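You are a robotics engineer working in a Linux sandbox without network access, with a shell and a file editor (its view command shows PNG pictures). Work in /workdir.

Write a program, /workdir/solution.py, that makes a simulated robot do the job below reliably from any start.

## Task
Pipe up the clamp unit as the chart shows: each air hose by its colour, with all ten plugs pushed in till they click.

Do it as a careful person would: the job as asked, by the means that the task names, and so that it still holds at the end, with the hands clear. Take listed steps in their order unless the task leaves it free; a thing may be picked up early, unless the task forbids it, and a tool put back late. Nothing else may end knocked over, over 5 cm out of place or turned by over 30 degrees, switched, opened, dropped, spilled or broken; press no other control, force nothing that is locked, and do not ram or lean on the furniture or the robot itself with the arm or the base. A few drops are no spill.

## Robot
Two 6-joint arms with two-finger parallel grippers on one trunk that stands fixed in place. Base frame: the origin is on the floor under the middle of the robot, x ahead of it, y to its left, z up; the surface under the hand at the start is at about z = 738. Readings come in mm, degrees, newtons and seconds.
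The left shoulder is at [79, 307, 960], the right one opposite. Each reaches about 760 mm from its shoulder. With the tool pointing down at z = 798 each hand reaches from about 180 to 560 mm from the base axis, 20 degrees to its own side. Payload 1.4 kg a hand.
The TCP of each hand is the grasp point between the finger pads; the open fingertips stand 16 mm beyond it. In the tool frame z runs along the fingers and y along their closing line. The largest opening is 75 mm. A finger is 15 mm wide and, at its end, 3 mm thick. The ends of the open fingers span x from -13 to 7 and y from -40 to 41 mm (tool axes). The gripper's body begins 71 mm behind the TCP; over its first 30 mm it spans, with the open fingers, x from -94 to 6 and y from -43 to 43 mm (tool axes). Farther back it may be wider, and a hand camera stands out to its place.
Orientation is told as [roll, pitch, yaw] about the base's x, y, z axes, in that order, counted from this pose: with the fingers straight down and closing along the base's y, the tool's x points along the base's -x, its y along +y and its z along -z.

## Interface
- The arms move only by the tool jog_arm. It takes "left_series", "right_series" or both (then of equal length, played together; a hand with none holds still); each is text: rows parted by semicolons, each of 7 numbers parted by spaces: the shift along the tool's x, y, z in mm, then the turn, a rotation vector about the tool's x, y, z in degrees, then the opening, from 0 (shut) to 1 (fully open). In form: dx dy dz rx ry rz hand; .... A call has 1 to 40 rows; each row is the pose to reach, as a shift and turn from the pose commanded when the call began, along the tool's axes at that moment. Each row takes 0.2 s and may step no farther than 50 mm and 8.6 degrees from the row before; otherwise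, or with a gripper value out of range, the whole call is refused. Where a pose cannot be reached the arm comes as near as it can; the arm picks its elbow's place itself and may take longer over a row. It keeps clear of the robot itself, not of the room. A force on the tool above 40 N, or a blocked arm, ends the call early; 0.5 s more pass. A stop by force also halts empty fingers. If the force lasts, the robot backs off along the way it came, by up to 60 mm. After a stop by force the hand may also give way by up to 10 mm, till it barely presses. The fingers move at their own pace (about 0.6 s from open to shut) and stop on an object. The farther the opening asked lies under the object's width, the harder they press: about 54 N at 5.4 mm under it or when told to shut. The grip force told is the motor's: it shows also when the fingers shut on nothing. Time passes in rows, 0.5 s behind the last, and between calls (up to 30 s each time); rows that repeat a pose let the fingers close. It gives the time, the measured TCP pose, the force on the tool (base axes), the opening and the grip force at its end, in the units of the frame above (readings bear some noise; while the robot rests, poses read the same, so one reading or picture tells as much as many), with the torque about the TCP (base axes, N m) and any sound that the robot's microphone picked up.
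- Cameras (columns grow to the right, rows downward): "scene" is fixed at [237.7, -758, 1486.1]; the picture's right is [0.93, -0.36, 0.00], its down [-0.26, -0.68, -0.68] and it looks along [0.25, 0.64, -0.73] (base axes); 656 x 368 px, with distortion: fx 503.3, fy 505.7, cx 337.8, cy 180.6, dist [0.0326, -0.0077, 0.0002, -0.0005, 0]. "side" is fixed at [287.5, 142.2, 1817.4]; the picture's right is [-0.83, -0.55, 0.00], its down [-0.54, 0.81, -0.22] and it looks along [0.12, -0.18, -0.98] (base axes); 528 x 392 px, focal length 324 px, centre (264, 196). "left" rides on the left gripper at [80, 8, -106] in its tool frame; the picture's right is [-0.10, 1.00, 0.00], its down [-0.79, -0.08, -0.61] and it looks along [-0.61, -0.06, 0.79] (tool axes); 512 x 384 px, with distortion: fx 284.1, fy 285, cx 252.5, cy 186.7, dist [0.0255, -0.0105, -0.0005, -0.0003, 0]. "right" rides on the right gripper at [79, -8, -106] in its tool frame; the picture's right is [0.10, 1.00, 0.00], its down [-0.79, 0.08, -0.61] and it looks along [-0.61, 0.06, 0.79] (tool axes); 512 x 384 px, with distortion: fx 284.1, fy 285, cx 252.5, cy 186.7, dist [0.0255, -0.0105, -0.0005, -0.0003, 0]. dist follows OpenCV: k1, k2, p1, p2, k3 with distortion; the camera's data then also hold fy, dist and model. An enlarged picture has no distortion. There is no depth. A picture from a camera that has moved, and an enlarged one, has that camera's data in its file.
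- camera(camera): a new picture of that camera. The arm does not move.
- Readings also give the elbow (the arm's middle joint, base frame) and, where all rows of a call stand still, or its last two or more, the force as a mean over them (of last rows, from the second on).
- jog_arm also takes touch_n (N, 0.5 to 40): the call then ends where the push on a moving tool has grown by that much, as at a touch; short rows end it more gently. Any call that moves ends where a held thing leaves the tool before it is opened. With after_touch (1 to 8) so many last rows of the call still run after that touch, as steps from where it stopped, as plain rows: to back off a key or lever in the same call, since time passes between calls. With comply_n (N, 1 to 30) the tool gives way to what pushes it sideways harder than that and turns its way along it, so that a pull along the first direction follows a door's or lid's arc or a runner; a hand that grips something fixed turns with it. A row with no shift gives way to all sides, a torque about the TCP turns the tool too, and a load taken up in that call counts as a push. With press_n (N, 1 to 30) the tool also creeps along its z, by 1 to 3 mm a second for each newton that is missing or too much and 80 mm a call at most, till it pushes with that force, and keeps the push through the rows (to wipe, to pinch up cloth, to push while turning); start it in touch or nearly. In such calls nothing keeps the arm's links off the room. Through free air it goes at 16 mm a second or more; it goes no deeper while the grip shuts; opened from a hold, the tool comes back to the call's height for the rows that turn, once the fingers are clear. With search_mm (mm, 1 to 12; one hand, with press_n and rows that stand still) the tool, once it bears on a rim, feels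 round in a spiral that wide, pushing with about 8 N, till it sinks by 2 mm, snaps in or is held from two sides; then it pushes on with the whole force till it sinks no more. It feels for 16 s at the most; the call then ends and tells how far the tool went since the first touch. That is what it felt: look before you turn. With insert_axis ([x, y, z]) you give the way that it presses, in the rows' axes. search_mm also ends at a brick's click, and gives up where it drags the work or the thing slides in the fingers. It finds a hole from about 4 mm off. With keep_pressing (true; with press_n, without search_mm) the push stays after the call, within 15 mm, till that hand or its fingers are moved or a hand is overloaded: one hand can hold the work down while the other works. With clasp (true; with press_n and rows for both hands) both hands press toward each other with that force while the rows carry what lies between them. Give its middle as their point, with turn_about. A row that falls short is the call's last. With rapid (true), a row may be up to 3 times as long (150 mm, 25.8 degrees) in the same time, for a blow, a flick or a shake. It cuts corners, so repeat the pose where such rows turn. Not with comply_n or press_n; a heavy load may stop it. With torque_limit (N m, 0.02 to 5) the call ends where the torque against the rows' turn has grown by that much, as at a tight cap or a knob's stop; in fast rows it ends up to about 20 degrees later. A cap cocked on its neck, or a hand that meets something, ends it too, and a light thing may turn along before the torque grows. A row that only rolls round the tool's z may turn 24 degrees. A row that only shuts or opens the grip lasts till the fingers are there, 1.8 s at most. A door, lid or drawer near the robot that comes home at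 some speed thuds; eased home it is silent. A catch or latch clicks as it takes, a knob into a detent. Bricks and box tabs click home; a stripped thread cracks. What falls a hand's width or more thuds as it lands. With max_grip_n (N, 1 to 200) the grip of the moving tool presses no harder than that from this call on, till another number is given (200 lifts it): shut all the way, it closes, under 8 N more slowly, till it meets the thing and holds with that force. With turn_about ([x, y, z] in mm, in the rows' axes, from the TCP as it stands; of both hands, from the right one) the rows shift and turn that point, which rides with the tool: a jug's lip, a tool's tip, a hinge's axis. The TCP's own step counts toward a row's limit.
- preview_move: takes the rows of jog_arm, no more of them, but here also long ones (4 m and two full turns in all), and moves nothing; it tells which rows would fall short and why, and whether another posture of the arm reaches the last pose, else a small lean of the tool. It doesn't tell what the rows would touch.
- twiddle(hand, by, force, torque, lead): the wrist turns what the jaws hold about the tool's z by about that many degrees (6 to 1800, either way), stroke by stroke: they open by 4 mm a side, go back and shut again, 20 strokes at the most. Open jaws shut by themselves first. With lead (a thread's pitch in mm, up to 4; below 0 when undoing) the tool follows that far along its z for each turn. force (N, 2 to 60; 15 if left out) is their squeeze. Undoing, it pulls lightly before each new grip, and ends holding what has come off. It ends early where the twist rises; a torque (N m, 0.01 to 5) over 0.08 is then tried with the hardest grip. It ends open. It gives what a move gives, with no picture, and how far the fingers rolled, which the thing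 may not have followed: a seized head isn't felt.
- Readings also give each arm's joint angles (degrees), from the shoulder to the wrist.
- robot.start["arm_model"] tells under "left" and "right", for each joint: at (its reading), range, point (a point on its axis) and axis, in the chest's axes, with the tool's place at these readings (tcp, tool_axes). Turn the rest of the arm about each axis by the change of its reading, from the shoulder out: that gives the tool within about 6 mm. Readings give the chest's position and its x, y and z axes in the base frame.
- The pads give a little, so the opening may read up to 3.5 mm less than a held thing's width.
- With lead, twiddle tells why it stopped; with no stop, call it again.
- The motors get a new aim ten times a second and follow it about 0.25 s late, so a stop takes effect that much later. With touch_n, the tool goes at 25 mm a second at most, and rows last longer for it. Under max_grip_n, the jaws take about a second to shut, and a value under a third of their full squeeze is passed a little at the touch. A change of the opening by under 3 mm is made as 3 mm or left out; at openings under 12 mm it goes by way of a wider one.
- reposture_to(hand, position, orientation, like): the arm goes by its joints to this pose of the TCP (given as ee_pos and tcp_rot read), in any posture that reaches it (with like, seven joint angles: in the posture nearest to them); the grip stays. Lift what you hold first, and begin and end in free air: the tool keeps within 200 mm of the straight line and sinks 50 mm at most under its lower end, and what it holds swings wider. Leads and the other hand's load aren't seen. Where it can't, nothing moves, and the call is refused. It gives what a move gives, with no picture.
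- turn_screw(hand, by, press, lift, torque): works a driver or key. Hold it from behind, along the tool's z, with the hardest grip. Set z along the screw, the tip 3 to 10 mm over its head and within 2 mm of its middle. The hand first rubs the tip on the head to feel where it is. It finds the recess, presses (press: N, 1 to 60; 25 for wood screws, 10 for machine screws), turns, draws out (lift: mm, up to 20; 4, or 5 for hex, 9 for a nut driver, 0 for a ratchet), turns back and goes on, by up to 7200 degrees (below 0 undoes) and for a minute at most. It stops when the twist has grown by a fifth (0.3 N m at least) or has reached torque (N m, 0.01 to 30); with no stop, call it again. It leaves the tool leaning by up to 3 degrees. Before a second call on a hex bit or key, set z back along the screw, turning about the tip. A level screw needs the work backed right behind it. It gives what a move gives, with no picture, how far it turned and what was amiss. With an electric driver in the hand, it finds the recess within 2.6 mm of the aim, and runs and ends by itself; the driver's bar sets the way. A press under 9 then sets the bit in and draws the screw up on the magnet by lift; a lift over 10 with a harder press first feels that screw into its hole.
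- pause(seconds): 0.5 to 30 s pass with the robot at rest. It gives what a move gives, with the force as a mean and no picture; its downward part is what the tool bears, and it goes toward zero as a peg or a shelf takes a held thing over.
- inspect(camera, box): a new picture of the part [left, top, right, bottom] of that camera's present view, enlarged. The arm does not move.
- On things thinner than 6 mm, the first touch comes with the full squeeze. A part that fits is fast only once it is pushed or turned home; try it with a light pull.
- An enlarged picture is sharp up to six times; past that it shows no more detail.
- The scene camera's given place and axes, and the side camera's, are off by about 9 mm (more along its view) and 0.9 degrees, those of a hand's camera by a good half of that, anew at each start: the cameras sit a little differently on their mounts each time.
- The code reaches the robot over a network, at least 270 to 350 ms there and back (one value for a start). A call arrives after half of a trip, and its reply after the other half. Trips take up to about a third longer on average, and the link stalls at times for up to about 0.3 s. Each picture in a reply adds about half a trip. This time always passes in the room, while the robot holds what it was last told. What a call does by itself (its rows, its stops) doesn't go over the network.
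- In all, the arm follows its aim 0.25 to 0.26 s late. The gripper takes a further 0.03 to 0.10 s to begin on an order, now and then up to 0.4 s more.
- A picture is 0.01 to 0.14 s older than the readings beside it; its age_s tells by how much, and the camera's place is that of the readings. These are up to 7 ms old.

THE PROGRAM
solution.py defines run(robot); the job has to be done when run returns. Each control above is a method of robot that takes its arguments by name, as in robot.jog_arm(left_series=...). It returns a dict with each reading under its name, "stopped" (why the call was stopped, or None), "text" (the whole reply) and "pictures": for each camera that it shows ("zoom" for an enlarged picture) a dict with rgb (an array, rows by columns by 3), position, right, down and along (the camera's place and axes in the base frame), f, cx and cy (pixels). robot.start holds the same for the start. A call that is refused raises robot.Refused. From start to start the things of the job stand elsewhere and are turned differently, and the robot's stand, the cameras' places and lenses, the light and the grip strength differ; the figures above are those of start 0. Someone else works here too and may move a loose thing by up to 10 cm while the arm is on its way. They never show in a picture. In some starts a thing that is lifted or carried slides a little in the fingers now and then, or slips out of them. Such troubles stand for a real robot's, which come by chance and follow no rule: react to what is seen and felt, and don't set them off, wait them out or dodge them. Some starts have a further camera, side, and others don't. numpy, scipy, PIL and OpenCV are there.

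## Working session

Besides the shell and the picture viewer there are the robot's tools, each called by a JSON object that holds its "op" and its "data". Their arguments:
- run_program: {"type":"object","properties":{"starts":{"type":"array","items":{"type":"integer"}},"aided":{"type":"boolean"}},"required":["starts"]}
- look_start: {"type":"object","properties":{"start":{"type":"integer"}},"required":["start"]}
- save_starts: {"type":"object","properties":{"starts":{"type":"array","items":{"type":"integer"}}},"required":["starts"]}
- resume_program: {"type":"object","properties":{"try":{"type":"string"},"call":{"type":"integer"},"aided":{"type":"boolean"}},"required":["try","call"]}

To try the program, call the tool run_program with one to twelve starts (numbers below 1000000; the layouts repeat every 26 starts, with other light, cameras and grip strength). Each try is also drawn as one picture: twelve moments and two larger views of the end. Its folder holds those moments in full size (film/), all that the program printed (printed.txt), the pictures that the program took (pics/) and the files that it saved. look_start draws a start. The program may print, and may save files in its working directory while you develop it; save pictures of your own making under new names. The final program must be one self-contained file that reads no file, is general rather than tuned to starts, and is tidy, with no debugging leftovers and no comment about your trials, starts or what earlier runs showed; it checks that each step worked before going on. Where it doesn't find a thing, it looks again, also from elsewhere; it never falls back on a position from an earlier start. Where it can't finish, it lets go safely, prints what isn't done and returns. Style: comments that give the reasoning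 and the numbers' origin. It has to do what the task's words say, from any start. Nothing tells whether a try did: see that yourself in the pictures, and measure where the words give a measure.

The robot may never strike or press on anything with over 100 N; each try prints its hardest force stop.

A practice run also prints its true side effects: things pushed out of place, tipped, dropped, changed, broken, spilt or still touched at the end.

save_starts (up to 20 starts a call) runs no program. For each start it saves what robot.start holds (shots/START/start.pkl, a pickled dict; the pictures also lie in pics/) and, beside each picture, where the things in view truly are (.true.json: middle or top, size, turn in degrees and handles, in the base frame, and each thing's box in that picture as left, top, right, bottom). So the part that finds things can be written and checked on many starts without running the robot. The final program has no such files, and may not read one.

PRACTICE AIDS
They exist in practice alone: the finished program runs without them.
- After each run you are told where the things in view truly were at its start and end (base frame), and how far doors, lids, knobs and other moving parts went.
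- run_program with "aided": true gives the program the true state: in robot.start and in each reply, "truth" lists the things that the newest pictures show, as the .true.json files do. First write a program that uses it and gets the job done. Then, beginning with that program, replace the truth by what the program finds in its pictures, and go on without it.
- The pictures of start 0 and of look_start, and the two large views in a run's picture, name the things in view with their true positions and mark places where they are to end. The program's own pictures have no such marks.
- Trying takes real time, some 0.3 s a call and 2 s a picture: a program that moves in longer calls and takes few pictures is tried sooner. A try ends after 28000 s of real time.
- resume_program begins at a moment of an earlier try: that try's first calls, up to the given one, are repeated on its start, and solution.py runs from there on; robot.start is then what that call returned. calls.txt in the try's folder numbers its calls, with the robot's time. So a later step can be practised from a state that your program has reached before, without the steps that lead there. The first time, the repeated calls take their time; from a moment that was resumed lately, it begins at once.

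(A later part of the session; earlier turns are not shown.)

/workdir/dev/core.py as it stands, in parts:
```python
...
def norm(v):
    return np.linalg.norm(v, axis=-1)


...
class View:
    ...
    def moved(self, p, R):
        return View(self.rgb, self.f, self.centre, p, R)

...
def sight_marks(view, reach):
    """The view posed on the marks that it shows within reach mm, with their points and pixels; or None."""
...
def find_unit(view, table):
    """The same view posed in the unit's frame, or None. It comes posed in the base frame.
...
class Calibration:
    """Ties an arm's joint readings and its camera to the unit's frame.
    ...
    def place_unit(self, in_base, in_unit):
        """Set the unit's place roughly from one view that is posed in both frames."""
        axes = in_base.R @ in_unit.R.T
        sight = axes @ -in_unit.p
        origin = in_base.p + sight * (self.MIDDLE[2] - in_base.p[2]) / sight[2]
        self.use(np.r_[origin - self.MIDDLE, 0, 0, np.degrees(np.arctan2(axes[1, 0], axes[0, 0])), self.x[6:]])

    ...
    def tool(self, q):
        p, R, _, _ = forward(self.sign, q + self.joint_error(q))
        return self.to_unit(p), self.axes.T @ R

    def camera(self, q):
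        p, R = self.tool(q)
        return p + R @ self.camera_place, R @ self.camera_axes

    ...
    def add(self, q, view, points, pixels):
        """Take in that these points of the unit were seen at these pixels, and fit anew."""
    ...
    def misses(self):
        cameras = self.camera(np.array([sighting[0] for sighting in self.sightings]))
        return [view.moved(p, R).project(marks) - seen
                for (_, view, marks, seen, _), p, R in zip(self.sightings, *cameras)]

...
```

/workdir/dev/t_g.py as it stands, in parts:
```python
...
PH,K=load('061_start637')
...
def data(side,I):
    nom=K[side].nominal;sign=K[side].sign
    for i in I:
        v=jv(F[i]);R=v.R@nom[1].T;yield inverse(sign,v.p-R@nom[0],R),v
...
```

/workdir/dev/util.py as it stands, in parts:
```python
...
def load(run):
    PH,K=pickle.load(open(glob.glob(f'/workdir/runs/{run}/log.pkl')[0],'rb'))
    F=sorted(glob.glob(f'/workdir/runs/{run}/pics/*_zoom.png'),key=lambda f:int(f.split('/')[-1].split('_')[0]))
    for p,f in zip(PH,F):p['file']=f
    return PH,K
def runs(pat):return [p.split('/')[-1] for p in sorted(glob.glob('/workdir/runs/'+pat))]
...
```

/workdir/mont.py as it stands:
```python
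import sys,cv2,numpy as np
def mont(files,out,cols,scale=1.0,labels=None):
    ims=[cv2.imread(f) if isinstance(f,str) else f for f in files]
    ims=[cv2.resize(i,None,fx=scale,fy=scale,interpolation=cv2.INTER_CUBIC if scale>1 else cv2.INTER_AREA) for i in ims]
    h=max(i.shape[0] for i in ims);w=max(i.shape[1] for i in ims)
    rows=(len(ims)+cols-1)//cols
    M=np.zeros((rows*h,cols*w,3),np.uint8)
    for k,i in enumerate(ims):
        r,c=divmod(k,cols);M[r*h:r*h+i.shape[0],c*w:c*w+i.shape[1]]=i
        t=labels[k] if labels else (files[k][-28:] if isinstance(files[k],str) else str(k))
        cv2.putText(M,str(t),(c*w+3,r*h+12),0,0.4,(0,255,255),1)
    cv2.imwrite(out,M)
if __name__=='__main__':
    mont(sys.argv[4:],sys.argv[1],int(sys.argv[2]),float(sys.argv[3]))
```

View /workdir/v/a.png

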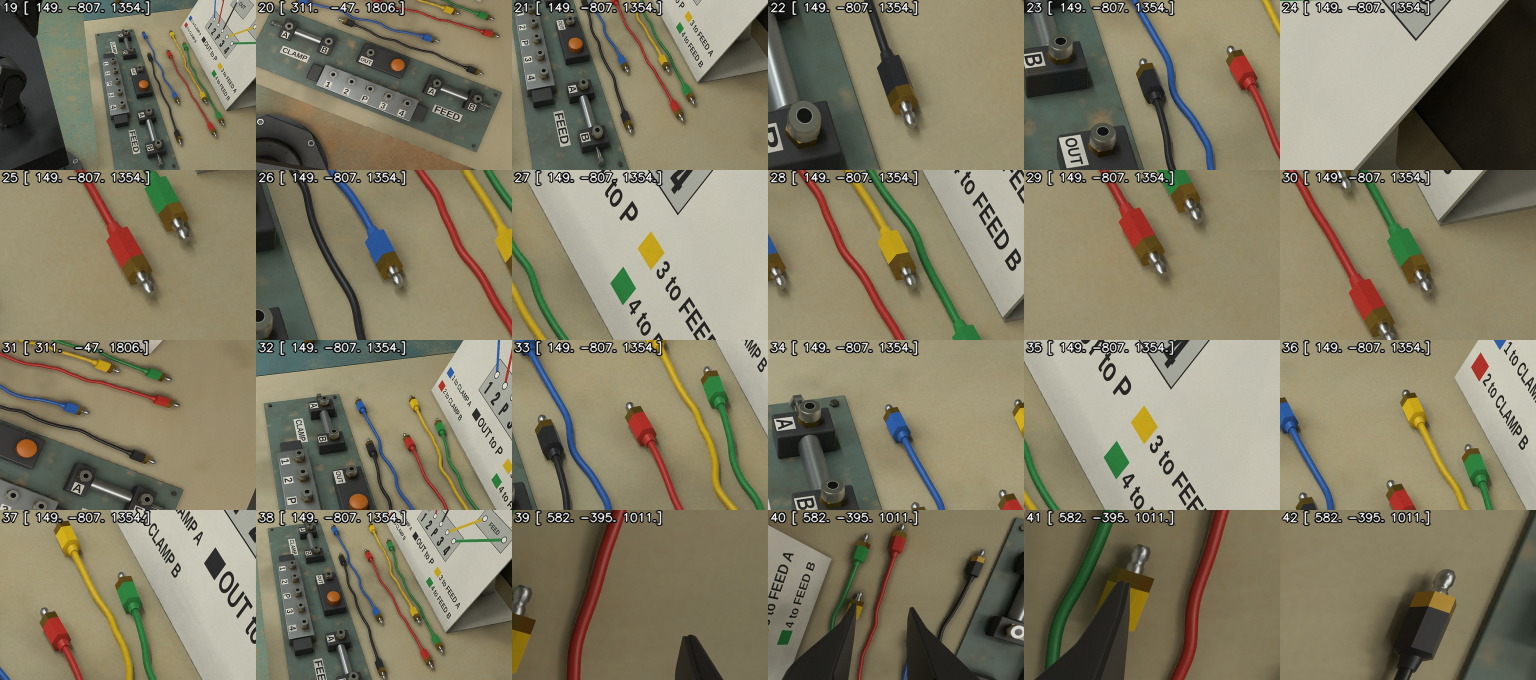

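```bash
cd /workdir/dev; cat > t_j.py <<'E'
from t_g import *
side='right';D=list(data(side,range(1,10)))
posed=find_unit(D[0][1],738);s0=sight_marks(posed,4)
for seed in range(int(sys.argv[1]),int(sys.argv[1])+10):
    rng=np.random.default_rng(seed);m=Calibration(K[side].sign,*K[side].nominal);out=[]
    for n,(q,v) in enumerate(D):
        q=q+rng.normal(size=6)*.06
        if n==0:s=s0;m.place_unit(v,posed)
        else:s=sight_marks(v.moved(*m.camera(q)),20)
        if s:m.add(q,*s)
        out.append(s and '%d/%.0f'%(len(s[1]),norm(s[0].p-K[side].camera(q)[0])))
    print(seed,*out,[round(float(norm(x).mean())) for x in m.misses()],m.tool(D[0][0])[0]-K[side].tool(D[0][0])[0],flush=True)
E
export OMP_NUM_THREADS=1; python3 t_j.py 0 & python3 t_j.py 10; wait; python3 - <<'E'
from t_g import *
for i,P in((39,(273.6,-100.8,8.9)),(54,(145.1,-209.9,8.7)),(86,(145.7,111.5,8.6)),(100,(272.6,220.6,8.8))):
    (q,v),=data('right',[i]);w=v.moved(*K['right'].camera(q));d=80*v.f/384
    loc=np.r_[(np.array([255.5,191.5])-v.centre)/v.f,1]*d
    print(i,'believed',loc,'true',(np.array(P)-w.p)@w.R,'world err',w.p+w.R@loc-P)
E
```

```text
10 16/2 19/1 15/1 13/0 20/1 13/1 12/1 15/1 21/0 [2, 2, 3, 1, 1, 2, 4, 1, 1] [-0.   0.3  0. ]
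11 16/1 8/5 15/1 13/0 20/1 13/1 12/1 15/1 21/0 [2, 2, 3, 0, 1, 1, 3, 2, 2] [0.1 0.3 0.1]
12 16/1 16/1 15/1 13/1 20/1 13/1 12/1 15/1 21/1 [2, 2, 3, 1, 1, 2, 4, 1, 2] [0.  0.5 0.3]
13 16/1 18/1 15/1 13/1 20/0 13/1 12/1 15/1 21/1 [2, 2, 3, 1, 0, 1, 3, 2, 1] [0.  0.  0.5]
14 16/1 8/3 15/1 13/1 20/0 13/1 12/1 15/1 21/1 [2, 1, 2, 2, 0, 2, 3, 1, 1] [-0.3  0.1  0.6]
15 16/1 18/1 15/1 13/1 20/1 13/1 12/1 15/1 21/0 [2, 2, 2, 1, 0, 1, 4, 2, 1] [0.1 0.2 0.1]
16 16/1 16/0 15/1 13/0 20/0 13/1 12/1 15/1 21/0 [2, 3, 2, 0, 0, 2, 4, 1, 1] [0.2 0.4 0.2]
17 16/1 19/1 15/1 13/1 20/1 13/1 12/1 15/1 21/0 [1, 3, 3, 1, 0, 1, 3, 1, 1] [-0.   0.3  0.5]
18 16/1 18/2 15/1 13/1 20/1 13/1 12/1 15/1 21/1 [3, 3, 3, 1, 0, 1, 3, 1, 2] [0.2 0.5 0.3]
19 16/2 18/1 15/1 13/0 20/1 13/1 12/1 15/1 21/1 [2, 3, 2, 1, 1, 1, 3, 1, 2] [-0.1  0.3  0.5]
39 believed [ 16.3 -46.4 280.9] true [-29.5 -16.9 276.9] world err [-34.5 -41.8  -5.9]
54 believed [  5.9 -47.9 278.4] true [-32.6 -15.5 277.8] world err [-36.1 -34.8  -4.2]
86 believed [  7.  -50.8 283.7] true [  6.6 -57.9 283.4] world err [ 2.6 -6.6  0.8]
100 believed [  8.6 -50.2 286.1] true [ -1.3 -57.3 285.7] world err [ 9.9 -6.4  3.3]Traceback (most recent call last):
  File "/workdir/dev/t_j.py", line 1, in <module>
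    from t_g import *
  File "/workdir/dev/t_g.py", line 1, in <module>
    from util import *
  File "/workdir/dev/util.py", line 63, in <module>
    if os.path.exists('/workdir/v/a.png'):os.remove('/workdir/v/a.png')
                                          ~~~~~~~~~^^^^^^^^^^^^^^^^^^^^
FileNotFoundError: [Errno 2] No such file or directory: '/workdir/v/a.png'
```

```bash
cd /workdir/dev; cat > t_j.py <<'E'
from t_g import *
side='right';D=list(data(side,range(1,10)))
posed=find_unit(D[0][1],738);s0=sight_marks(posed,4);m0=Calibration(K[side].sign,*K[side].nominal);m0.place_unit(D[0][1],posed);m0.add(D[0][0],*s0)
t=time.time();cnt=collections.Counter()
for seed in range(int(sys.argv[1]),int(sys.argv[1])+1000):
    if time.time()-t>60:break
    rng=np.random.default_rng(seed);m=copy.copy(m0);m.sightings=list(m0.sightings);out=[]
    for n,(q,v) in list(enumerate(D))[1:]:
        q=q+rng.normal(size=6)*.05
        s=sight_marks(v.moved(*m.camera(q)),20)
        if n==1:
            bad=s and norm(s[0].p-K[side].camera(q)[0])>10;cnt[bad]+=1
            if not bad:break
        out.append(s and '%d/%.0f/%.0f'%(len(s[1]),norm(s[0].p-K[side].camera(q)[0]),norm(s[0].p-m.camera(q)[0])))
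        if s:m.add(q,*s)
    else:print(seed,*out,[round(float(norm(x).mean())) for x in m.misses()],m.tool(D[0][0])[0]-K[side].tool(D[0][0])[0],'%.1f'%abs(m.x/m.SPREAD).max(),flush=True)
print(cnt)
E
export OMP_NUM_THREADS=1; python3 t_j.py 0 & sleep 2; python3 t_j.py 1000; wait; cat > t_k.py <<'E'
from util import *
R=[]
for run in runs('0[3-5]*'):
    try:PH,K=pickle.load(open('/workdir/runs/%s/log.pkl'%run,'rb'))
    except Exception:continue
    for s in('left','right'):
        m=K.get(s)
        if m is None or len(m.x)!=18:continue
        z=abs(m.x/Calibration.SPREAD);R.append((len(m.sightings),z.max(),z.argmax(),run,s))
print(len(R),collections.Counter(r[0] for r in R),np.percentile([r[1] for r in R],[50,90,99,100]))
print(sorted(R)[:8]);print(sorted(R,key=lambda r:-r[1])[:6])
E
python3 t_k.py
```

```text
1 7/18/22 15/1/9 13/0/6 20/1/17 13/2/3 12/1/2 15/0/1 21/1/1 [1, 3, 2, 1, 1, 2, 4, 1, 1] [ 0.2  0.3 -0.5] 2.3
7 7/19/22 15/1/9 13/0/6 20/1/17 13/1/2 12/1/1 15/1/1 21/1/2 [1, 3, 2, 1, 1, 2, 3, 1, 1] [-0.1  0.2 -0.2] 2.3
1005 6/19/23 15/1/9 13/1/7 20/1/18 13/1/2 12/1/1 15/1/3 21/1/1 [1, 3, 3, 1, 1, 2, 3, 1, 1] [ 0.1  0.2 -0.3] 2.4
15 6/19/23 15/1/9 13/1/7 20/1/18 13/1/2 12/1/2 15/1/2 21/1/1 [1, 2, 2, 1, 1, 2, 3, 1, 1] [ 0.2  0.  -0.3] 2.4
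1009 7/18/22 15/1/8 13/0/6 20/1/17 13/1/2 12/1/1 15/1/1 21/1/1 [1, 3, 2, 1, 0, 2, 3, 1, 1] [ 0.2  0.3 -0.3] 2.3
28 7/18/22 15/1/8 13/1/6 20/1/18 13/1/1 12/1/2 15/1/2 21/1/1 [1, 2, 3, 1, 0, 1, 3, 1, 1] [ 0.   0.  -0.1] 2.3
1019 6/24/28 15/1/11 13/1/8 20/1/23 13/1/1 12/1/2 15/1/2 21/1/0 [1, 3, 3, 1, 1, 2, 4, 1, 1] [ 0.4  0.2 -0.5] 2.3
31 7/18/22 15/1/9 13/1/6 20/1/17 13/1/2 12/1/1 15/1/1 21/0/1 [1, 3, 2, 1, 1, 2, 3, 1, 1] [ 0.1  0.1 -0.2] 2.3
1027 7/19/22 15/1/8 13/1/7 20/1/17 13/1/1 12/1/2 15/1/2 21/1/1 [1, 2, 3, 1, 0, 2, 4, 1, 1] [ 0.3  0.2 -0.6] 2.3
44 6/19/23 15/1/9 13/1/7 20/1/18 13/1/2 12/1/1 15/1/2 21/1/1 [1, 3, 3, 1, 0, 2, 3, 1, 1] [ 0.3  0.2 -0.2] 2.3
1029 6/24/28 15/1/11 13/1/8 None 13/1/12 12/1/4 15/1/9 21/1/2 [1, 3, 2, 1, 3, 3, 1, 2] [ 0.5  0.1 -1.2] 2.7
1039 7/19/22 15/2/8 13/1/7 20/1/17 13/1/2 12/1/2 15/1/2 21/1/1 [2, 2, 3, 1, 0, 2, 4, 1, 2] [ 0.  -0.  -0.5] 2.3
69 6/24/28 15/1/11 13/1/7 None 13/1/12 12/1/4 15/1/7 21/1/2 [1, 4, 2, 1, 2, 3, 2, 1] [ 0.5  0.2 -1.2] 2.8
1040 6/24/28 15/1/12 13/0/8 6/9/29 13/2/4 12/1/2 15/1/5 21/1/1 [1, 4, 3, 1, 0, 3, 3, 1, 1] [ 0.3  0.2 -0.9] 2.6
1046 7/18/22 15/1/8 13/1/7 20/1/17 13/1/2 12/1/2 15/1/1 21/1/1 [1, 3, 3, 1, 0, 1, 4, 1, 1] [ 0.1  0.2 -0.3] 2.4
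78 7/18/22 15/1/9 13/1/6 20/1/18 13/1/2 12/1/2 15/1/1 21/1/1 [1, 2, 2, 2, 0, 2, 3, 1, 1] [ 0.4  0.2 -0.1] 2.3
1051 6/24/28 15/1/12 13/1/7 None 13/1/11 12/1/4 15/1/8 21/1/1 [1, 4, 1, 1, 3, 3, 1, 2] [ 0.5  0.4 -1.2] 2.7
83 6/24/28 15/1/11 13/1/8 20/1/23 13/1/1 12/1/1 15/1/2 21/1/1 [1, 3, 4, 1, 1, 1, 3, 0, 1] [ 0.2  0.3 -0.4] 2.4
1053 6/24/28 15/1/12 13/1/8 None 13/1/11 12/1/5 15/1/8 21/1/2 [1, 3, 2, 1, 2, 3, 1, 1] [ 0.4  0.2 -1.1] 2.7
87 6/24/28 15/1/12 13/0/7 6/10/30 13/1/3 12/1/2 15/1/5 21/0/1 [1, 3, 2, 2, 0, 2, 3, 1, 1] [ 0.6  0.1 -1. ] 2.7
1059 7/18/22 15/1/8 13/1/6 20/2/16 13/1/2 12/1/1 15/1/2 21/1/1 [1, 2, 3, 1, 1, 2, 4, 1, 1] [ 0.3  0.2 -0.6] 2.3
90 6/25/28 15/1/12 13/1/7 None 13/1/11 12/1/4 15/1/8 21/1/1 [1, 4, 2, 2, 2, 3, 1, 2] [ 0.5  0.1 -1.2] 2.7
1070 6/19/22 15/1/9 13/0/7 20/1/18 13/2/2 12/1/2 15/1/2 21/0/1 [1, 2, 2, 1, 0, 2, 4, 0, 1] [ 0.5  0.1 -0.4] 2.5
102 7/18/22 15/1/8 13/0/7 20/0/17 13/0/2 12/1/1 15/1/1 21/1/1 [1, 3, 3, 1, 1, 2, 4, 1, 1] [ 0.1  0.1 -0.1] 2.2
1074 6/25/28 15/1/12 13/1/7 6/9/30 13/1/3 12/1/3 15/2/6 21/1/1 [1, 3, 2, 0, 1, 2, 3, 1, 1] [ 0.7 -0.  -0.7] 2.6
110 6/24/28 15/1/12 13/0/7 None None 12/1/7 15/1/19 21/1/1 [1, 4, 1, 1, 2, 1, 2] [ 0.7 -0.1 -1.4] 2.9
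1087 6/24/28 15/1/12 13/1/8 20/1/22 13/1/2 12/1/2 15/1/1 21/1/1 [1, 3, 3, 1, 1, 2, 3, 1, 1] [ 0.5  0.1 -0.5] 2.3
118 7/18/22 15/1/9 13/0/6 20/1/18 13/1/2 12/1/1 15/1/2 21/1/2 [1, 3, 3, 1, 1, 2, 3, 0, 1] [ 0.3  0.2 -0.1] 2.3
1088 6/19/23 15/1/9 13/1/7 20/1/18 13/1/1 12/1/2 15/1/1 21/0/1 [1, 3, 3, 1, 1, 2, 3, 1, 1] [ 0.2 -0.  -0.6] 2.4
123 7/18/22 15/1/8 13/1/6 20/1/18 13/1/2 12/1/1 15/1/2 21/1/1 [1, 2, 3, 1, 0, 1, 3, 1, 1] [ 0.2  0.1 -0.1] 2.3
1096 6/24/28 15/1/12 13/1/8 None 13/2/12 12/1/4 15/1/8 21/0/1 [1, 4, 2, 1, 3, 3, 1, 1] [ 0.6  0.4 -1.1] 2.7
126 6/24/28 15/1/11 13/0/7 20/1/22 13/2/2 12/1/2 15/1/1 21/1/1 [1, 4, 3, 1, 1, 3, 4, 1, 1] [ 0.2  0.2 -0.3] 2.3
1100 6/24/28 15/1/11 13/0/8 20/1/23 13/1/2 12/1/1 15/1/1 21/1/1 [1, 3, 3, 1, 1, 2, 3, 1, 1] [ 0.3  0.1 -0.4] 2.4
133 7/19/22 15/1/9 13/1/7 20/1/17 13/1/2 12/1/2 15/1/1 21/1/0 [1, 2, 3, 2, 1, 2, 4, 1, 2] [ 0.5  0.3 -0.6] 2.3
1104 7/18/22 15/1/9 13/1/7 20/1/18 13/1/2 12/1/1 15/1/1 21/0/1 [1, 3, 2, 1, 0, 1, 3, 1, 1] [ 0.5  0.2 -0.4] 2.3
143 6/24/28 15/1/11 13/1/7 20/1/22 13/1/2 12/1/1 15/1/1 21/1/1 [1, 3, 3, 1, 1, 2, 3, 1, 1] [ 0.2  0.3 -0.5] 2.4
1111 6/25/28 None 13/1/15 None 7/45/29 12/1/22 None None [4, 10, 13, 7] [ 24.5  26.9 -94. ] 21.7
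146 6/19/23 15/1/9 13/1/7 20/1/18 13/1/1 12/1/1 15/1/2 21/1/1 [1, 2, 3, 1, 0, 2, 3, 1, 1] [ 0.1  0.1 -0.2] 2.3
1119 6/19/23 15/1/9 13/0/7 20/1/17 13/1/2 12/1/1 15/1/1 21/1/1 [1, 3, 3, 1, 1, 2, 3, 1, 1] [ 0.3  0.3 -0.7] 2.4
148 7/18/22 15/2/9 13/1/7 20/1/17 13/1/1 12/1/1 15/1/2 21/0/0 [1, 3, 4, 2, 1, 2, 4, 1, 1] [ 0.5  0.3 -0.6] 2.3
1133 7/18/22 15/1/8 13/1/7 20/1/18 13/1/1 12/1/1 15/0/1 21/1/1 [1, 3, 4, 1, 0, 2, 3, 1, 1] [ 0.2  0.2 -0.1] 2.3
159 6/19/23 15/1/9 13/1/6 20/0/19 13/1/2 12/1/1 15/1/1 21/1/2 [1, 3, 3, 0, 1, 2, 4, 1, 1] [ 0.2  0.2 -0.2] 2.4
1136 6/25/28 15/1/12 13/0/8 None 13/1/11 12/1/4 15/1/9 21/1/1 [1, 3, 1, 1, 2, 3, 1, 2] [ 0.6  0.3 -1.3] 2.8
161 6/24/28 15/1/12 13/1/7 None 13/1/11 12/1/4 15/1/8 21/1/1 [1, 4, 2, 1, 2, 2, 1, 1] [ 0.6  0.1 -0.8] 2.7
1140 7/18/22 15/1/9 13/1/6 20/1/17 13/1/1 12/1/1 15/1/1 21/1/1 [1, 3, 2, 1, 1, 1, 3, 1, 1] [ 0.3  0.4 -0.2] 2.2
162 6/19/23 15/1/9 13/1/7 20/1/18 13/1/2 12/1/2 15/1/1 21/0/1 [1, 3, 2, 1, 1, 2, 4, 1, 1] [ 0.3  0.1 -0.3] 2.3
1143 7/18/22 15/1/8 13/1/6 20/1/17 13/1/2 12/1/1 15/1/1 21/0/1 [1, 3, 2, 1, 1, 2, 3, 1, 1] [ 0.3  0.  -0.6] 2.4
163 6/24/28 15/1/11 13/1/7 None 13/1/11 12/1/4 15/1/8 21/1/2 [1, 4, 2, 0, 2, 3, 1, 1] [ 0.5  0.2 -1.1] 2.8
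1145 6/25/28 15/1/11 13/1/8 None 13/1/11 12/1/5 15/1/8 21/2/2 [1, 4, 2, 1, 2, 3, 1, 2] [ 0.5  0.3 -1.2] 2.6
164 7/19/23 15/1/9 13/1/6 20/0/18 13/1/2 12/1/1 15/1/1 21/1/1 [1, 3, 2, 0, 1, 2, 3, 1, 1] [ 0.4  0.1 -0.5] 2.4
167 6/24/28 15/1/11 13/1/8 20/1/22 13/1/2 12/1/2 15/1/1 21/1/1 [1, 3, 3, 1, 1, 2, 4, 1, 1] [ 0.3  0.  -0.4] 2.4
1156 7/18/22 15/1/9 13/0/7 20/1/17 13/1/2 12/1/1 15/1/0 21/1/1 [1, 3, 2, 1, 1, 2, 3, 2, 1] [ 0.2  0.2 -0.6] 2.4
169 7/18/22 15/1/9 13/0/7 20/0/18 13/1/2 12/1/1 15/1/1 21/1/1 [1, 3, 3, 1, 0, 1, 3, 1, 1] [ 0.3  0.2 -0.3] 2.3
1157 6/24/28 15/2/11 13/1/8 20/1/23 13/1/2 12/1/2 15/1/1 21/0/1 [1, 4, 3, 1, 1, 2, 4, 1, 1] [ 0.2  0.1 -0.2] 2.3
1160 6/24/28 15/1/11 13/1/8 20/1/23 13/2/3 12/1/2 15/1/1 21/1/1 [1, 3, 4, 1, 1, 2, 4, 1, 1] [ 0.5  0.1 -0.4] 2.4
177 6/19/23 15/1/9 13/1/7 20/1/18 13/1/2 12/1/1 15/1/1 21/1/2 [1, 3, 3, 2, 1, 1, 4, 1, 1] [ 0.5  0.1 -0.3] 2.3
1173 7/19/22 15/1/9 13/1/7 20/1/17 13/1/1 12/0/1 15/1/1 21/0/1 [1, 2, 3, 1, 1, 2, 2, 1, 1] [ 0.3  0.3 -0.5] 2.2
196 6/24/28 15/1/12 13/0/8 20/1/22 13/1/2 12/1/1 15/1/1 21/1/1 [1, 3, 3, 1, 1, 2, 3, 1, 1] [ 0.5  0.2 -0.6] 2.4
1178 7/19/22 15/1/8 13/0/7 20/1/17 13/1/1 12/1/2 15/1/2 21/1/1 [1, 2, 4, 1, 1, 1, 3, 1, 1] [ 0.5  0.3 -1. ] 2.4
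203 6/24/28 15/1/11 13/1/8 None 13/1/11 12/1/4 15/1/10 21/1/2 [1, 3, 3, 2, 2, 2, 1, 1] [ 0.6  0.3 -1.1] 2.6
1180 6/24/28 15/1/12 13/1/8 None 13/1/11 12/1/4 15/1/9 21/1/2 [1, 3, 3, 2, 2, 2, 1, 1] [ 0.6  0.3 -1.3] 2.7
1182 6/24/28 15/1/11 13/0/8 None 13/1/11 12/1/4 15/1/8 21/1/2 [1, 4, 2, 1, 3, 2, 1, 1] [ 0.6  0.3 -1.4] 2.8
214 6/24/28 15/1/12 13/1/7 None 13/1/12 12/1/4 15/1/8 21/1/2 [1, 4, 2, 1, 2, 2, 1, 1] [ 0.6  0.3 -1.1] 2.6
1193 6/24/28 15/1/11 13/1/7 20/1/23 13/1/2 12/1/2 15/1/2 21/1/1 [1, 4, 3, 1, 1, 2, 3, 1, 1] [ 0.1  0.2 -0.2] 2.3
224 6/19/23 15/1/10 13/1/7 20/1/18 13/1/1 12/1/2 15/1/2 21/1/1 [1, 3, 2, 1, 1, 1, 3, 1, 1] [ 0.3  0.3 -0.4] 2.3
1196 7/18/22 15/1/8 13/1/7 20/1/18 13/1/2 12/1/2 15/1/1 21/0/1 [1, 3, 3, 0, 0, 2, 4, 1, 1] [ 0.2  0.2 -0.6] 2.4
233 6/24/28 15/1/11 13/1/8 20/1/23 13/2/2 12/1/1 15/1/1 21/1/1 [1, 4, 4, 1, 1, 3, 3, 1, 1] [ 0.3  0.1 -0.5] 2.4
1197 7/18/22 15/1/9 13/1/6 20/1/18 13/1/2 12/1/2 15/1/1 21/0/1 [1, 3, 3, 1, 0, 2, 4, 1, 1] [ 0.2  0.2 -0.3] 2.3
235 6/24/28 15/1/11 13/1/8 20/1/22 13/2/3 12/1/2 15/1/2 21/1/1 [1, 4, 3, 1, 1, 2, 4, 1, 1] [ 0.4  0.1 -0.2] 2.3
1201 6/25/28 15/1/12 13/1/8 None 13/1/11 12/1/4 15/1/9 21/0/1 [1, 3, 2, 2, 2, 3, 1, 1] [ 0.9  0.1 -1.4] 2.8
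243 7/18/22 15/1/8 13/0/7 20/0/17 13/1/2 12/1/2 15/1/1 21/1/1 [1, 2, 3, 1, 1, 2, 4, 2, 0] [ 0.3  0.2 -0.5] 2.4
1209 7/18/22 15/1/9 13/0/7 20/1/18 13/1/2 12/1/1 15/1/2 21/1/0 [1, 2, 3, 1, 1, 2, 3, 1, 1] [ 0.1  0.2 -0.2] 2.4
248 7/19/22 15/1/9 13/1/6 20/0/18 13/1/2 12/1/1 15/1/1 21/1/1 [1, 2, 2, 1, 1, 2, 4, 2, 1] [ 0.5  0.3 -0.5] 2.3
1225 7/19/22 15/1/9 13/1/6 20/0/18 13/1/1 12/1/1 15/1/2 21/0/1 [2, 2, 2, 1, 0, 1, 3, 1, 1] [ 0.4  0.  -0.5] 2.3
255 7/19/22 15/1/9 13/1/7 20/1/17 13/1/2 12/1/1 15/1/2 21/1/1 [1, 3, 3, 1, 1, 1, 3, 1, 1] [ 0.3  0.2 -0.4] 2.4
1227 6/24/28 15/1/11 13/1/8 None 13/1/11 12/1/5 15/1/8 21/1/2 [1, 4, 3, 2, 2, 3, 1, 1] [ 0.6  0.1 -1.1] 2.7
260 6/24/28 15/1/12 13/1/7 20/1/23 13/1/2 12/1/2 15/1/2 21/1/1 [1, 4, 3, 1, 1, 2, 3, 1, 1] [ 0.1  0.1 -0.2] 2.3
Counter({np.False_: 223, np.True_: 38})
1236 7/18/22 15/1/9 13/1/6 20/1/17 13/1/1 12/1/2 15/1/1 21/1/1 [1, 2, 2, 1, 1, 2, 4, 1, 1] [ 0.2  0.2 -0.6] 2.3
1237 7/19/22 15/1/9 13/1/6 20/0/18 13/1/1 12/1/2 15/1/1 21/1/1 [1, 3, 2, 1, 1, 2, 4, 1, 1] [ 0.2 -0.1 -0.3] 2.3
Counter({np.False_: 197, np.True_: 41})
332 Counter({9: 257, 8: 60, 0: 5, 2: 4, 5: 2, 3: 1, 6: 1, 7: 1, 4: 1}) [1.9 2.8 3.9 6.1]
[(0, np.float64(0.0), np.int64(0), '047_start17', 'left'), (0, np.float64(0.0), np.int64(0), '047_start17', 'right'), (0, np.float64(0.4442916985510275), np.int64(0), '030_start2', 'right'), (0, np.float64(0.6326938083998838), np.int64(1), '030_start8', 'left'), (0, np.float64(1.4521524973439868), np.int64(1), '044_start585', 'left'), (2, np.float64(2.0250713536691394), np.int64(9), '038_start406', 'right'), (2, np.float64(2.0270875703358775), np.int64(9), '059_start406', 'right'), (2, np.float64(2.0399105711001178), np.int64(9), '044_start406', 'right')]
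[(9, np.float64(6.084062110581909), np.int64(8), '032_start8', 'left'), (8, np.float64(4.0547368400230885), np.int64(11), '045_start602', 'left'), (9, np.float64(4.051709349487797), np.int64(11), '059_start602', 'left'), (9, np.float64(3.9069681350468595), np.int64(11), '058_start576', 'left'), (9, np.float64(3.871014389879491), np.int64(8), '046_start528', 'right'), (8, np.float64(3.8585099896149733), np.int64(11), '058_start628', 'left')]
```

```bash
cd /workdir; ls src dev | head -100; grep -n "class Calibration" -A140 src/e_arm.py
```

```text
dev:
V.pkl
__pycache__
armfit.py
armfit2.py
armfit3.py
ba0.py
ba1.pkl
ba1.py
ba2.pkl
ba2.py
boards.pkl
cal.pkl
cams.pkl
carve.npy
core.py
core_old.py
dog.py
e.py
ed.py
feas.pkl
film.py
films.py
fit2.log
fit2.pkl
grasps.py
harness.py
kin.py
land.npy
pl_far.pkl
pl_near.pkl
px.pkl
rig.py
s.sh
s2.sh
seq.py
show.py
sim.py
sol_full.py
stub.py
stub_prep.py
sum.py
t.py
t_323.py
t_407.py
t_628.py
t_8.py
t_a.py
t_air.py
t_b.py
t_balls.py
t_bias.py
t_black.py
t_blue.py
t_board.py
t_boards.py
t_c.py
t_cal.py
t_cal2.py
t_cal3.py
t_carve.py
t_carve2.py
t_ce.py
t_ce2.py
t_clip.py
t_corner.py
t_cross.py
t_d.py
t_depth.py
t_e.py
t_e2.py
t_em.py
t_em2.py
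t_en.py
t_end.py
t_end2.py
t_f.py
t_f2.py
t_far.py
t_feas.py
t_fit2.py
t_fit3.py
t_g.py
t_graz.py
t_h.py
t_hang.py
t_hold.py
t_i.py
t_j.py
t_k.py
t_land.py
t_land2.py
t_land3.py
t_land4.py
t_lc.py
t_mg.py
t_n.py
t_one.py
t_order.py
t_park.py
12:class Calibration:
13-    """Ties an arm's joint readings and its camera to the unit's frame.
14-
15-    The spreads and the droop below come from one common fit to many such calibrations."""
16-
17-    # What is fitted, each with its spread: the unit's place and turn, the joints' zeros,
18-    # and the camera's shift and turn on its mount.
19-    SPREAD = np.r_[300, 300, 15, 0.3, 0.25, 60, 0.01, 0.2, 0.25, 2.2, 1.4, 1.8, 4.5, 4.5, 4.5, 0.3, 0.4, 0.1]
20-    MIDDLE, LEAN = np.array([350.0, 0, 738]), turn([0, 1, 0])      # the table, as the readings have it
21-    DROOP_PER_TORQUE = np.array([0, 0.035, 0.025, 0.05, 0.25, 0])
22-    SLACK = np.array([0, 0.32, 0.06, 0.29, 0.08, 0])               # taken up by the arm's weight
23-    PLAY = np.array([0.19, 0.09, 0.12, 0.28, 0.3, 0.21])           # left to chance at each stop
24-
25-    def __init__(self, sign, camera_place, camera_axes):
26-        self.sign, self.nominal = sign, (camera_place, camera_axes)
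27-        self.sightings = []
28-        self.use(np.zeros(len(self.SPREAD)))
29-
30-    def use(self, x):
31-        self.x = x
32-        self.origin, self.axes = self.MIDDLE + x[:3], self.LEAN @ turn([*x[3:5], 0]) @ turn(x[5] * UP)
33-        self.camera_place = self.nominal[0] + x[12:15]
34-        self.camera_axes = turn(x[15:18]) @ self.nominal[1]
35-
36-    def place_unit(self, in_base, in_unit):
37-        """Set the unit's place roughly from one view that is posed in both frames."""
38-        axes = in_base.R @ in_unit.R.T
39-        sight = axes @ -in_unit.p
40-        origin = in_base.p + sight * (self.MIDDLE[2] - in_base.p[2]) / sight[2]
41-        self.use(np.r_[origin - self.MIDDLE, 0, 0, np.degrees(np.arctan2(axes[1, 0], axes[0, 0])), self.x[6:]])
42-
43-    def joint_error(self, q):
44-        torque = gravity_torque(self.sign, q)
45-        return self.x[6:12] + self.DROOP_PER_TORQUE * torque + self.SLACK * np.tanh(torque / 0.2)
46-
47-    def to_unit(self, points):
48-        return (points - self.origin) @ self.axes
49-
50-    def shoulder(self):
51-        return self.to_unit(BASE_AXIS * [1, self.sign, 1])
52-
53-    def tool(self, q):
54-        p, R, _, _ = forward(self.sign, q + self.joint_error(q))
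55-        return self.to_unit(p), self.axes.T @ R
56-
57-    def camera(self, q):
58-        p, R = self.tool(q)
59-        return p + R @ self.camera_place, R @ self.camera_axes
60-
61-    def joints(self, p, R):
62-        """The readings at which the tool truly has this pose."""
63-        q = inverse(self.sign, p @ self.axes.T + self.origin, self.axes @ R)
64-        return q - self.joint_error(q - self.x[6:12])
65-
66-    def add(self, q, view, points, pixels):
67-        """Take in that these points of the unit were seen at these pixels, and fit anew."""
68-        # A mark is found to 0.15 pixels; the play of the joints moves all marks of a view together.
69-        nudged = np.array([view.moved(*self.camera(q + nudge)).project(points).ravel()
70-                           for nudge in [np.zeros(6), *np.diag(self.PLAY)]])
71-        play = nudged[1:] - nudged[0]
72-        weight = np.linalg.inv(np.linalg.cholesky(0.15 ** 2 * np.eye(pixels.size) + play.T @ play))
73-        self.sightings.append((q, view, points, pixels, weight))
74-        self.fit()
75-        errors = [norm(miss).mean() for miss in self.misses()]
76-        if len(errors) > 4 and max(errors) > 8:     # play accounts for 4 pixels at most: the marks were mixed up
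77-            del self.sightings[int(np.argmax(errors))]
78-            self.fit()
79-
80-    def misses(self):
81-        cameras = self.camera(np.array([sighting[0] for sighting in self.sightings]))
82-        return [view.moved(p, R).project(marks) - seen
83-                for (_, view, marks, seen, _), p, R in zip(self.sightings, *cameras)]
84-
85-    def fit(self):
86-        def residual(x):
87-            self.use(x)
88-            weighted = [sighting[-1] @ miss.ravel() for sighting, miss in zip(self.sightings, self.misses())]
89-            return np.concatenate([*weighted, x / self.SPREAD])
90-
91-        x = least_squares(residual, self.x, x_scale=self.SPREAD, max_nfev=10).x
92-        self.use(least_squares(residual, x, x_scale=self.SPREAD, loss="soft_l1", f_scale=2.5, max_nfev=15).x)
93-
94-
95-# Measured on the arms: a joint's torque in N m for each degree that the command leads it, the
96-# leads at which friction lets it turn backwards and forwards, and how exactly it then stops.
97-STIFFNESS = np.radians([80, 80, 80, 10, 10, 10])
98-LEADS = np.array([[-0.3, -1.65, -1.1, -0.95, -0.8, -0.7], [0.3, 1.2, 0.65, 1.05, 0.95, 0.7]])
99-SCATTER = np.array([0.1, 0.2, 0.25, 0.2, 0.15, 0.15])
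100-MOST_LOAD = np.array([1.5, 1.5, 2, 5, 5, 3])        # the leads that hold out against some 5 N at the fingertips
101-RUN_UP = 0.8                                        # a joint that breaks loose jumps by about half of this
102-FULL_OPENING = 75.0
103-
104-
105-class Arm:
106-    """Drives one arm by joint angles and keeps track of the pose last commanded."""
107-
108-    def __init__(self, robot, side, sounds):
109-        self.robot, self.side, self.sounds = robot, side, sounds
110-        self.sign = 1 if side == "right" else -1
111-        self.read(robot.start)
112-        self.camera = Camera(robot, side)
113-        p, R = forward(self.sign, self.q)[:2]
114-        self.model = Calibration(self.sign, (self.camera.p - p) @ R, R.T @ self.camera.R)
115-        self.opening = min(self.width, FULL_OPENING)
116-        self.leads = LEADS.copy()
117-        self.load = np.zeros(6)                     # further leads, against the pull of a hose in hand
118-        self.resync()
119-
120-    def read(self, reply):
121-        # The third joint angle is a dummy. The others are rounded, which the TCP's place makes up for.
122-        told = np.delete(np.array(reply[self.side + "_joint angles"], float), 2)
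123-        rest = reply[self.side + "_ee_pos"] - forward(self.sign, told)[0]
124-        self.q = told + np.degrees(rest @ np.linalg.pinv(levers(self.sign, told, np.zeros(3)), 0.1))
125-        self.width, self.time = reply[self.side + "_grip_width"], reply["time_s"]
126-        self.sounds.update(sound for sound in ("snap", "pop") if sound in str(reply.get("heard")))
127-
128-    def resync(self):
129-        """Rows count from the commanded pose, which is never told: so command the present one."""
130-        self.command = self.q.copy()
131-        p, R = forward(self.sign, self.command)[:2]
132-        angles = Rotation.from_matrix(R @ TOOL_DOWN).as_euler("xyz", degrees=True)
133-        try:
134-            self.read(self.robot.reposture_to(hand=self.side, position=p.tolist(), orientation=angles.tolist(),
135-                                              like=np.insert(self.command, 2, 0).tolist()))
136-        except self.robot.Refused:
137-            pass                                    # then the measured pose is the best guess
138-
139-    def pose(self):
140-        return self.model.tool(self.q)
141-
142-    def distance(self, q):
143-        """How far the hand is from where it would be in this posture."""
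144-        return norm(self.pose()[0] - self.model.tool(q)[0])
145-
146-    def series(self, commands):
147-        p0, R0 = forward(self.sign, self.command)[:2]
148-        p, R = forward(self.sign, np.array(commands))[:2]
149-        rows = np.c_[(p - p0) @ R0, turn_vector(R0.T @ R), np.full(len(p), self.opening / FULL_OPENING)]
150-        return {self.side + "_series": "; ".join(" ".join("%.3f" % value for value in row) for row in rows)}
151-
152-    def play(self, commands, **options):
```

```bash
cd /workdir; grep -n "workers\|def calibrate\|calibrate(\|\.cal\b.*add\|sightings" src/*.py; cat dev/ed.py; cat dev/t_j.py; cat dev/stub_prep.py
```

```text
src/e_arm.py:27:        self.sightings = []
src/e_arm.py:73:        self.sightings.append((q, view, points, pixels, weight))
src/e_arm.py:77:            del self.sightings[int(np.argmax(errors))]
src/e_arm.py:81:        cameras = self.camera(np.array([sighting[0] for sighting in self.sightings]))
src/e_arm.py:83:                for (_, view, marks, seen, _), p, R in zip(self.sightings, *cameras)]
src/e_arm.py:88:            weighted = [sighting[-1] @ miss.ravel() for sighting, miss in zip(self.sightings, self.misses())]
src/h_job.py:120:                    if not each.model.sightings:
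src/h_job.py:126:    def calibrate(self, arm):
src/h_job.py:151:        sightings = filter(None, (sight_marks(guess, reach) for guess in line_up(view) for reach in (6, 12, 20)))
src/h_job.py:152:        view, marks, _ = max(sightings, key=lambda sighting: len(sighting[1]), default=(view, [], []))
src/h_job.py:162:            self.calibrate(arm)
src/h_job.py:164:        self.workers = [arm for arm in self.arms if len(arm.model.sightings) >= 4]
src/h_job.py:165:        if not self.workers:
src/h_job.py:167:        watchers = [self.pose_watcher(name, self.workers[0].model) for name in self.fixed]
src/h_job.py:276:            for arm in sorted(self.workers, key=lambda arm: norm(arm.model.shoulder() - place)):
src/h_job.py:297:        for arm in self.workers:
src/h_job.py:304:        return least, {arm: list(zip(holds, np.array(each) - least)) for arm, each in zip(self.workers, costs)}
src/h_job.py:345:        surroundings = [self.obstacles(arm, seated_plug(colour, port)).without_own() for arm in self.workers]
src/h_job.py:400:                      for arm in self.workers for plug in self.loose[colour]]
src/h_job.py:412:        for arm in self.workers:
src/h_job.py:462:        for pinches, arm, plug in itertools.product((HOSE_PINCHES, BACK_PINCHES), self.workers, plugs):
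src/h_job.py:466:        rakes = [Rake(self.obstacles(arm), colour, drawing_strokes(curve)) for arm in self.workers]
import re,glob
def path(k):return glob.glob('/workdir/src/%s_*.py'%k)[0]
def sub(k,a,b):
    f=path(k);s=open(f).read();assert s.count(a)==1,(f,a,s.count(a));open(f,'w').write(s.replace(a,b))
def fun(k,name,new):
    f=path(k);L=open(f).read().split('\n')
    I=[i for i,l in enumerate(L) if re.match(r' *(def|class) %s\b'%name,l)];assert len(I)==1,(name,I)
    i=I[0];ind=len(L[i])-len(L[i].lstrip());j=i+1
    while j<len(L) and (not L[j].strip() or len(L[j])-len(L[j].lstrip())>ind):j+=1
    k=j
    while not L[k-1].strip():k-=1
    L[i:(k if new.strip() else j)]=new.strip('\n').rstrip().split('\n') if new.strip() else []
    open(f,'w').write('\n'.join(L))
from t_g import *
side='right';D=list(data(side,range(1,10)))
posed=find_unit(D[0][1],738);s0=sight_marks(posed,4);m0=Calibration(K[side].sign,*K[side].nominal);m0.place_unit(D[0][1],posed);m0.add(D[0][0],*s0)
t=time.time();cnt=collections.Counter()
for seed in range(int(sys.argv[1]),int(sys.argv[1])+1000):
    if time.time()-t>60:break
    rng=np.random.default_rng(seed);m=copy.copy(m0);m.sightings=list(m0.sightings);out=[]
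    for n,(q,v) in list(enumerate(D))[1:]:
        q=q+rng.normal(size=6)*.05
        s=sight_marks(v.moved(*m.camera(q)),20)
        if n==1:
            bad=s and norm(s[0].p-K[side].camera(q)[0])>10;cnt[bad]+=1
            if not bad:break
        out.append(s and '%d/%.0f/%.0f'%(len(s[1]),norm(s[0].p-K[side].camera(q)[0]),norm(s[0].p-m.camera(q)[0])))
        if s:m.add(q,*s)
    else:print(seed,*out,[round(float(norm(x).mean())) for x in m.misses()],m.tool(D[0][0])[0]-K[side].tool(D[0][0])[0],'%.1f'%abs(m.x/m.SPREAD).max(),flush=True)
print(cnt)
import sys;sys.path.insert(0,'/workdir/dev')
import harness,core,numpy as np,pickle
from harness import hook,log
S=[]
@hook(core.Calibration,'add')
def _(f,m,q,view,points,pixels):
    S.append((m.sign,m.x.copy(),q.copy(),core.View(None,view.f,view.centre,view.p,view.R),points,pixels))
    f(m,q,view,points,pixels);log('add',m.sign,len(points),view.p,[round(float(core.norm(x).mean()),1) for x in m.misses()],m.x)
def f(r,keep):
    j=core.Job(r);keep['S']=S;j.prepare();j.survey([]);log({c:[p.p for p in v] for c,v in j.loose.items()},[w.marks_seen for w in j.watchers],[a.side for a in j.workers])
def run(robot):harness.guard(robot,f,500)
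```

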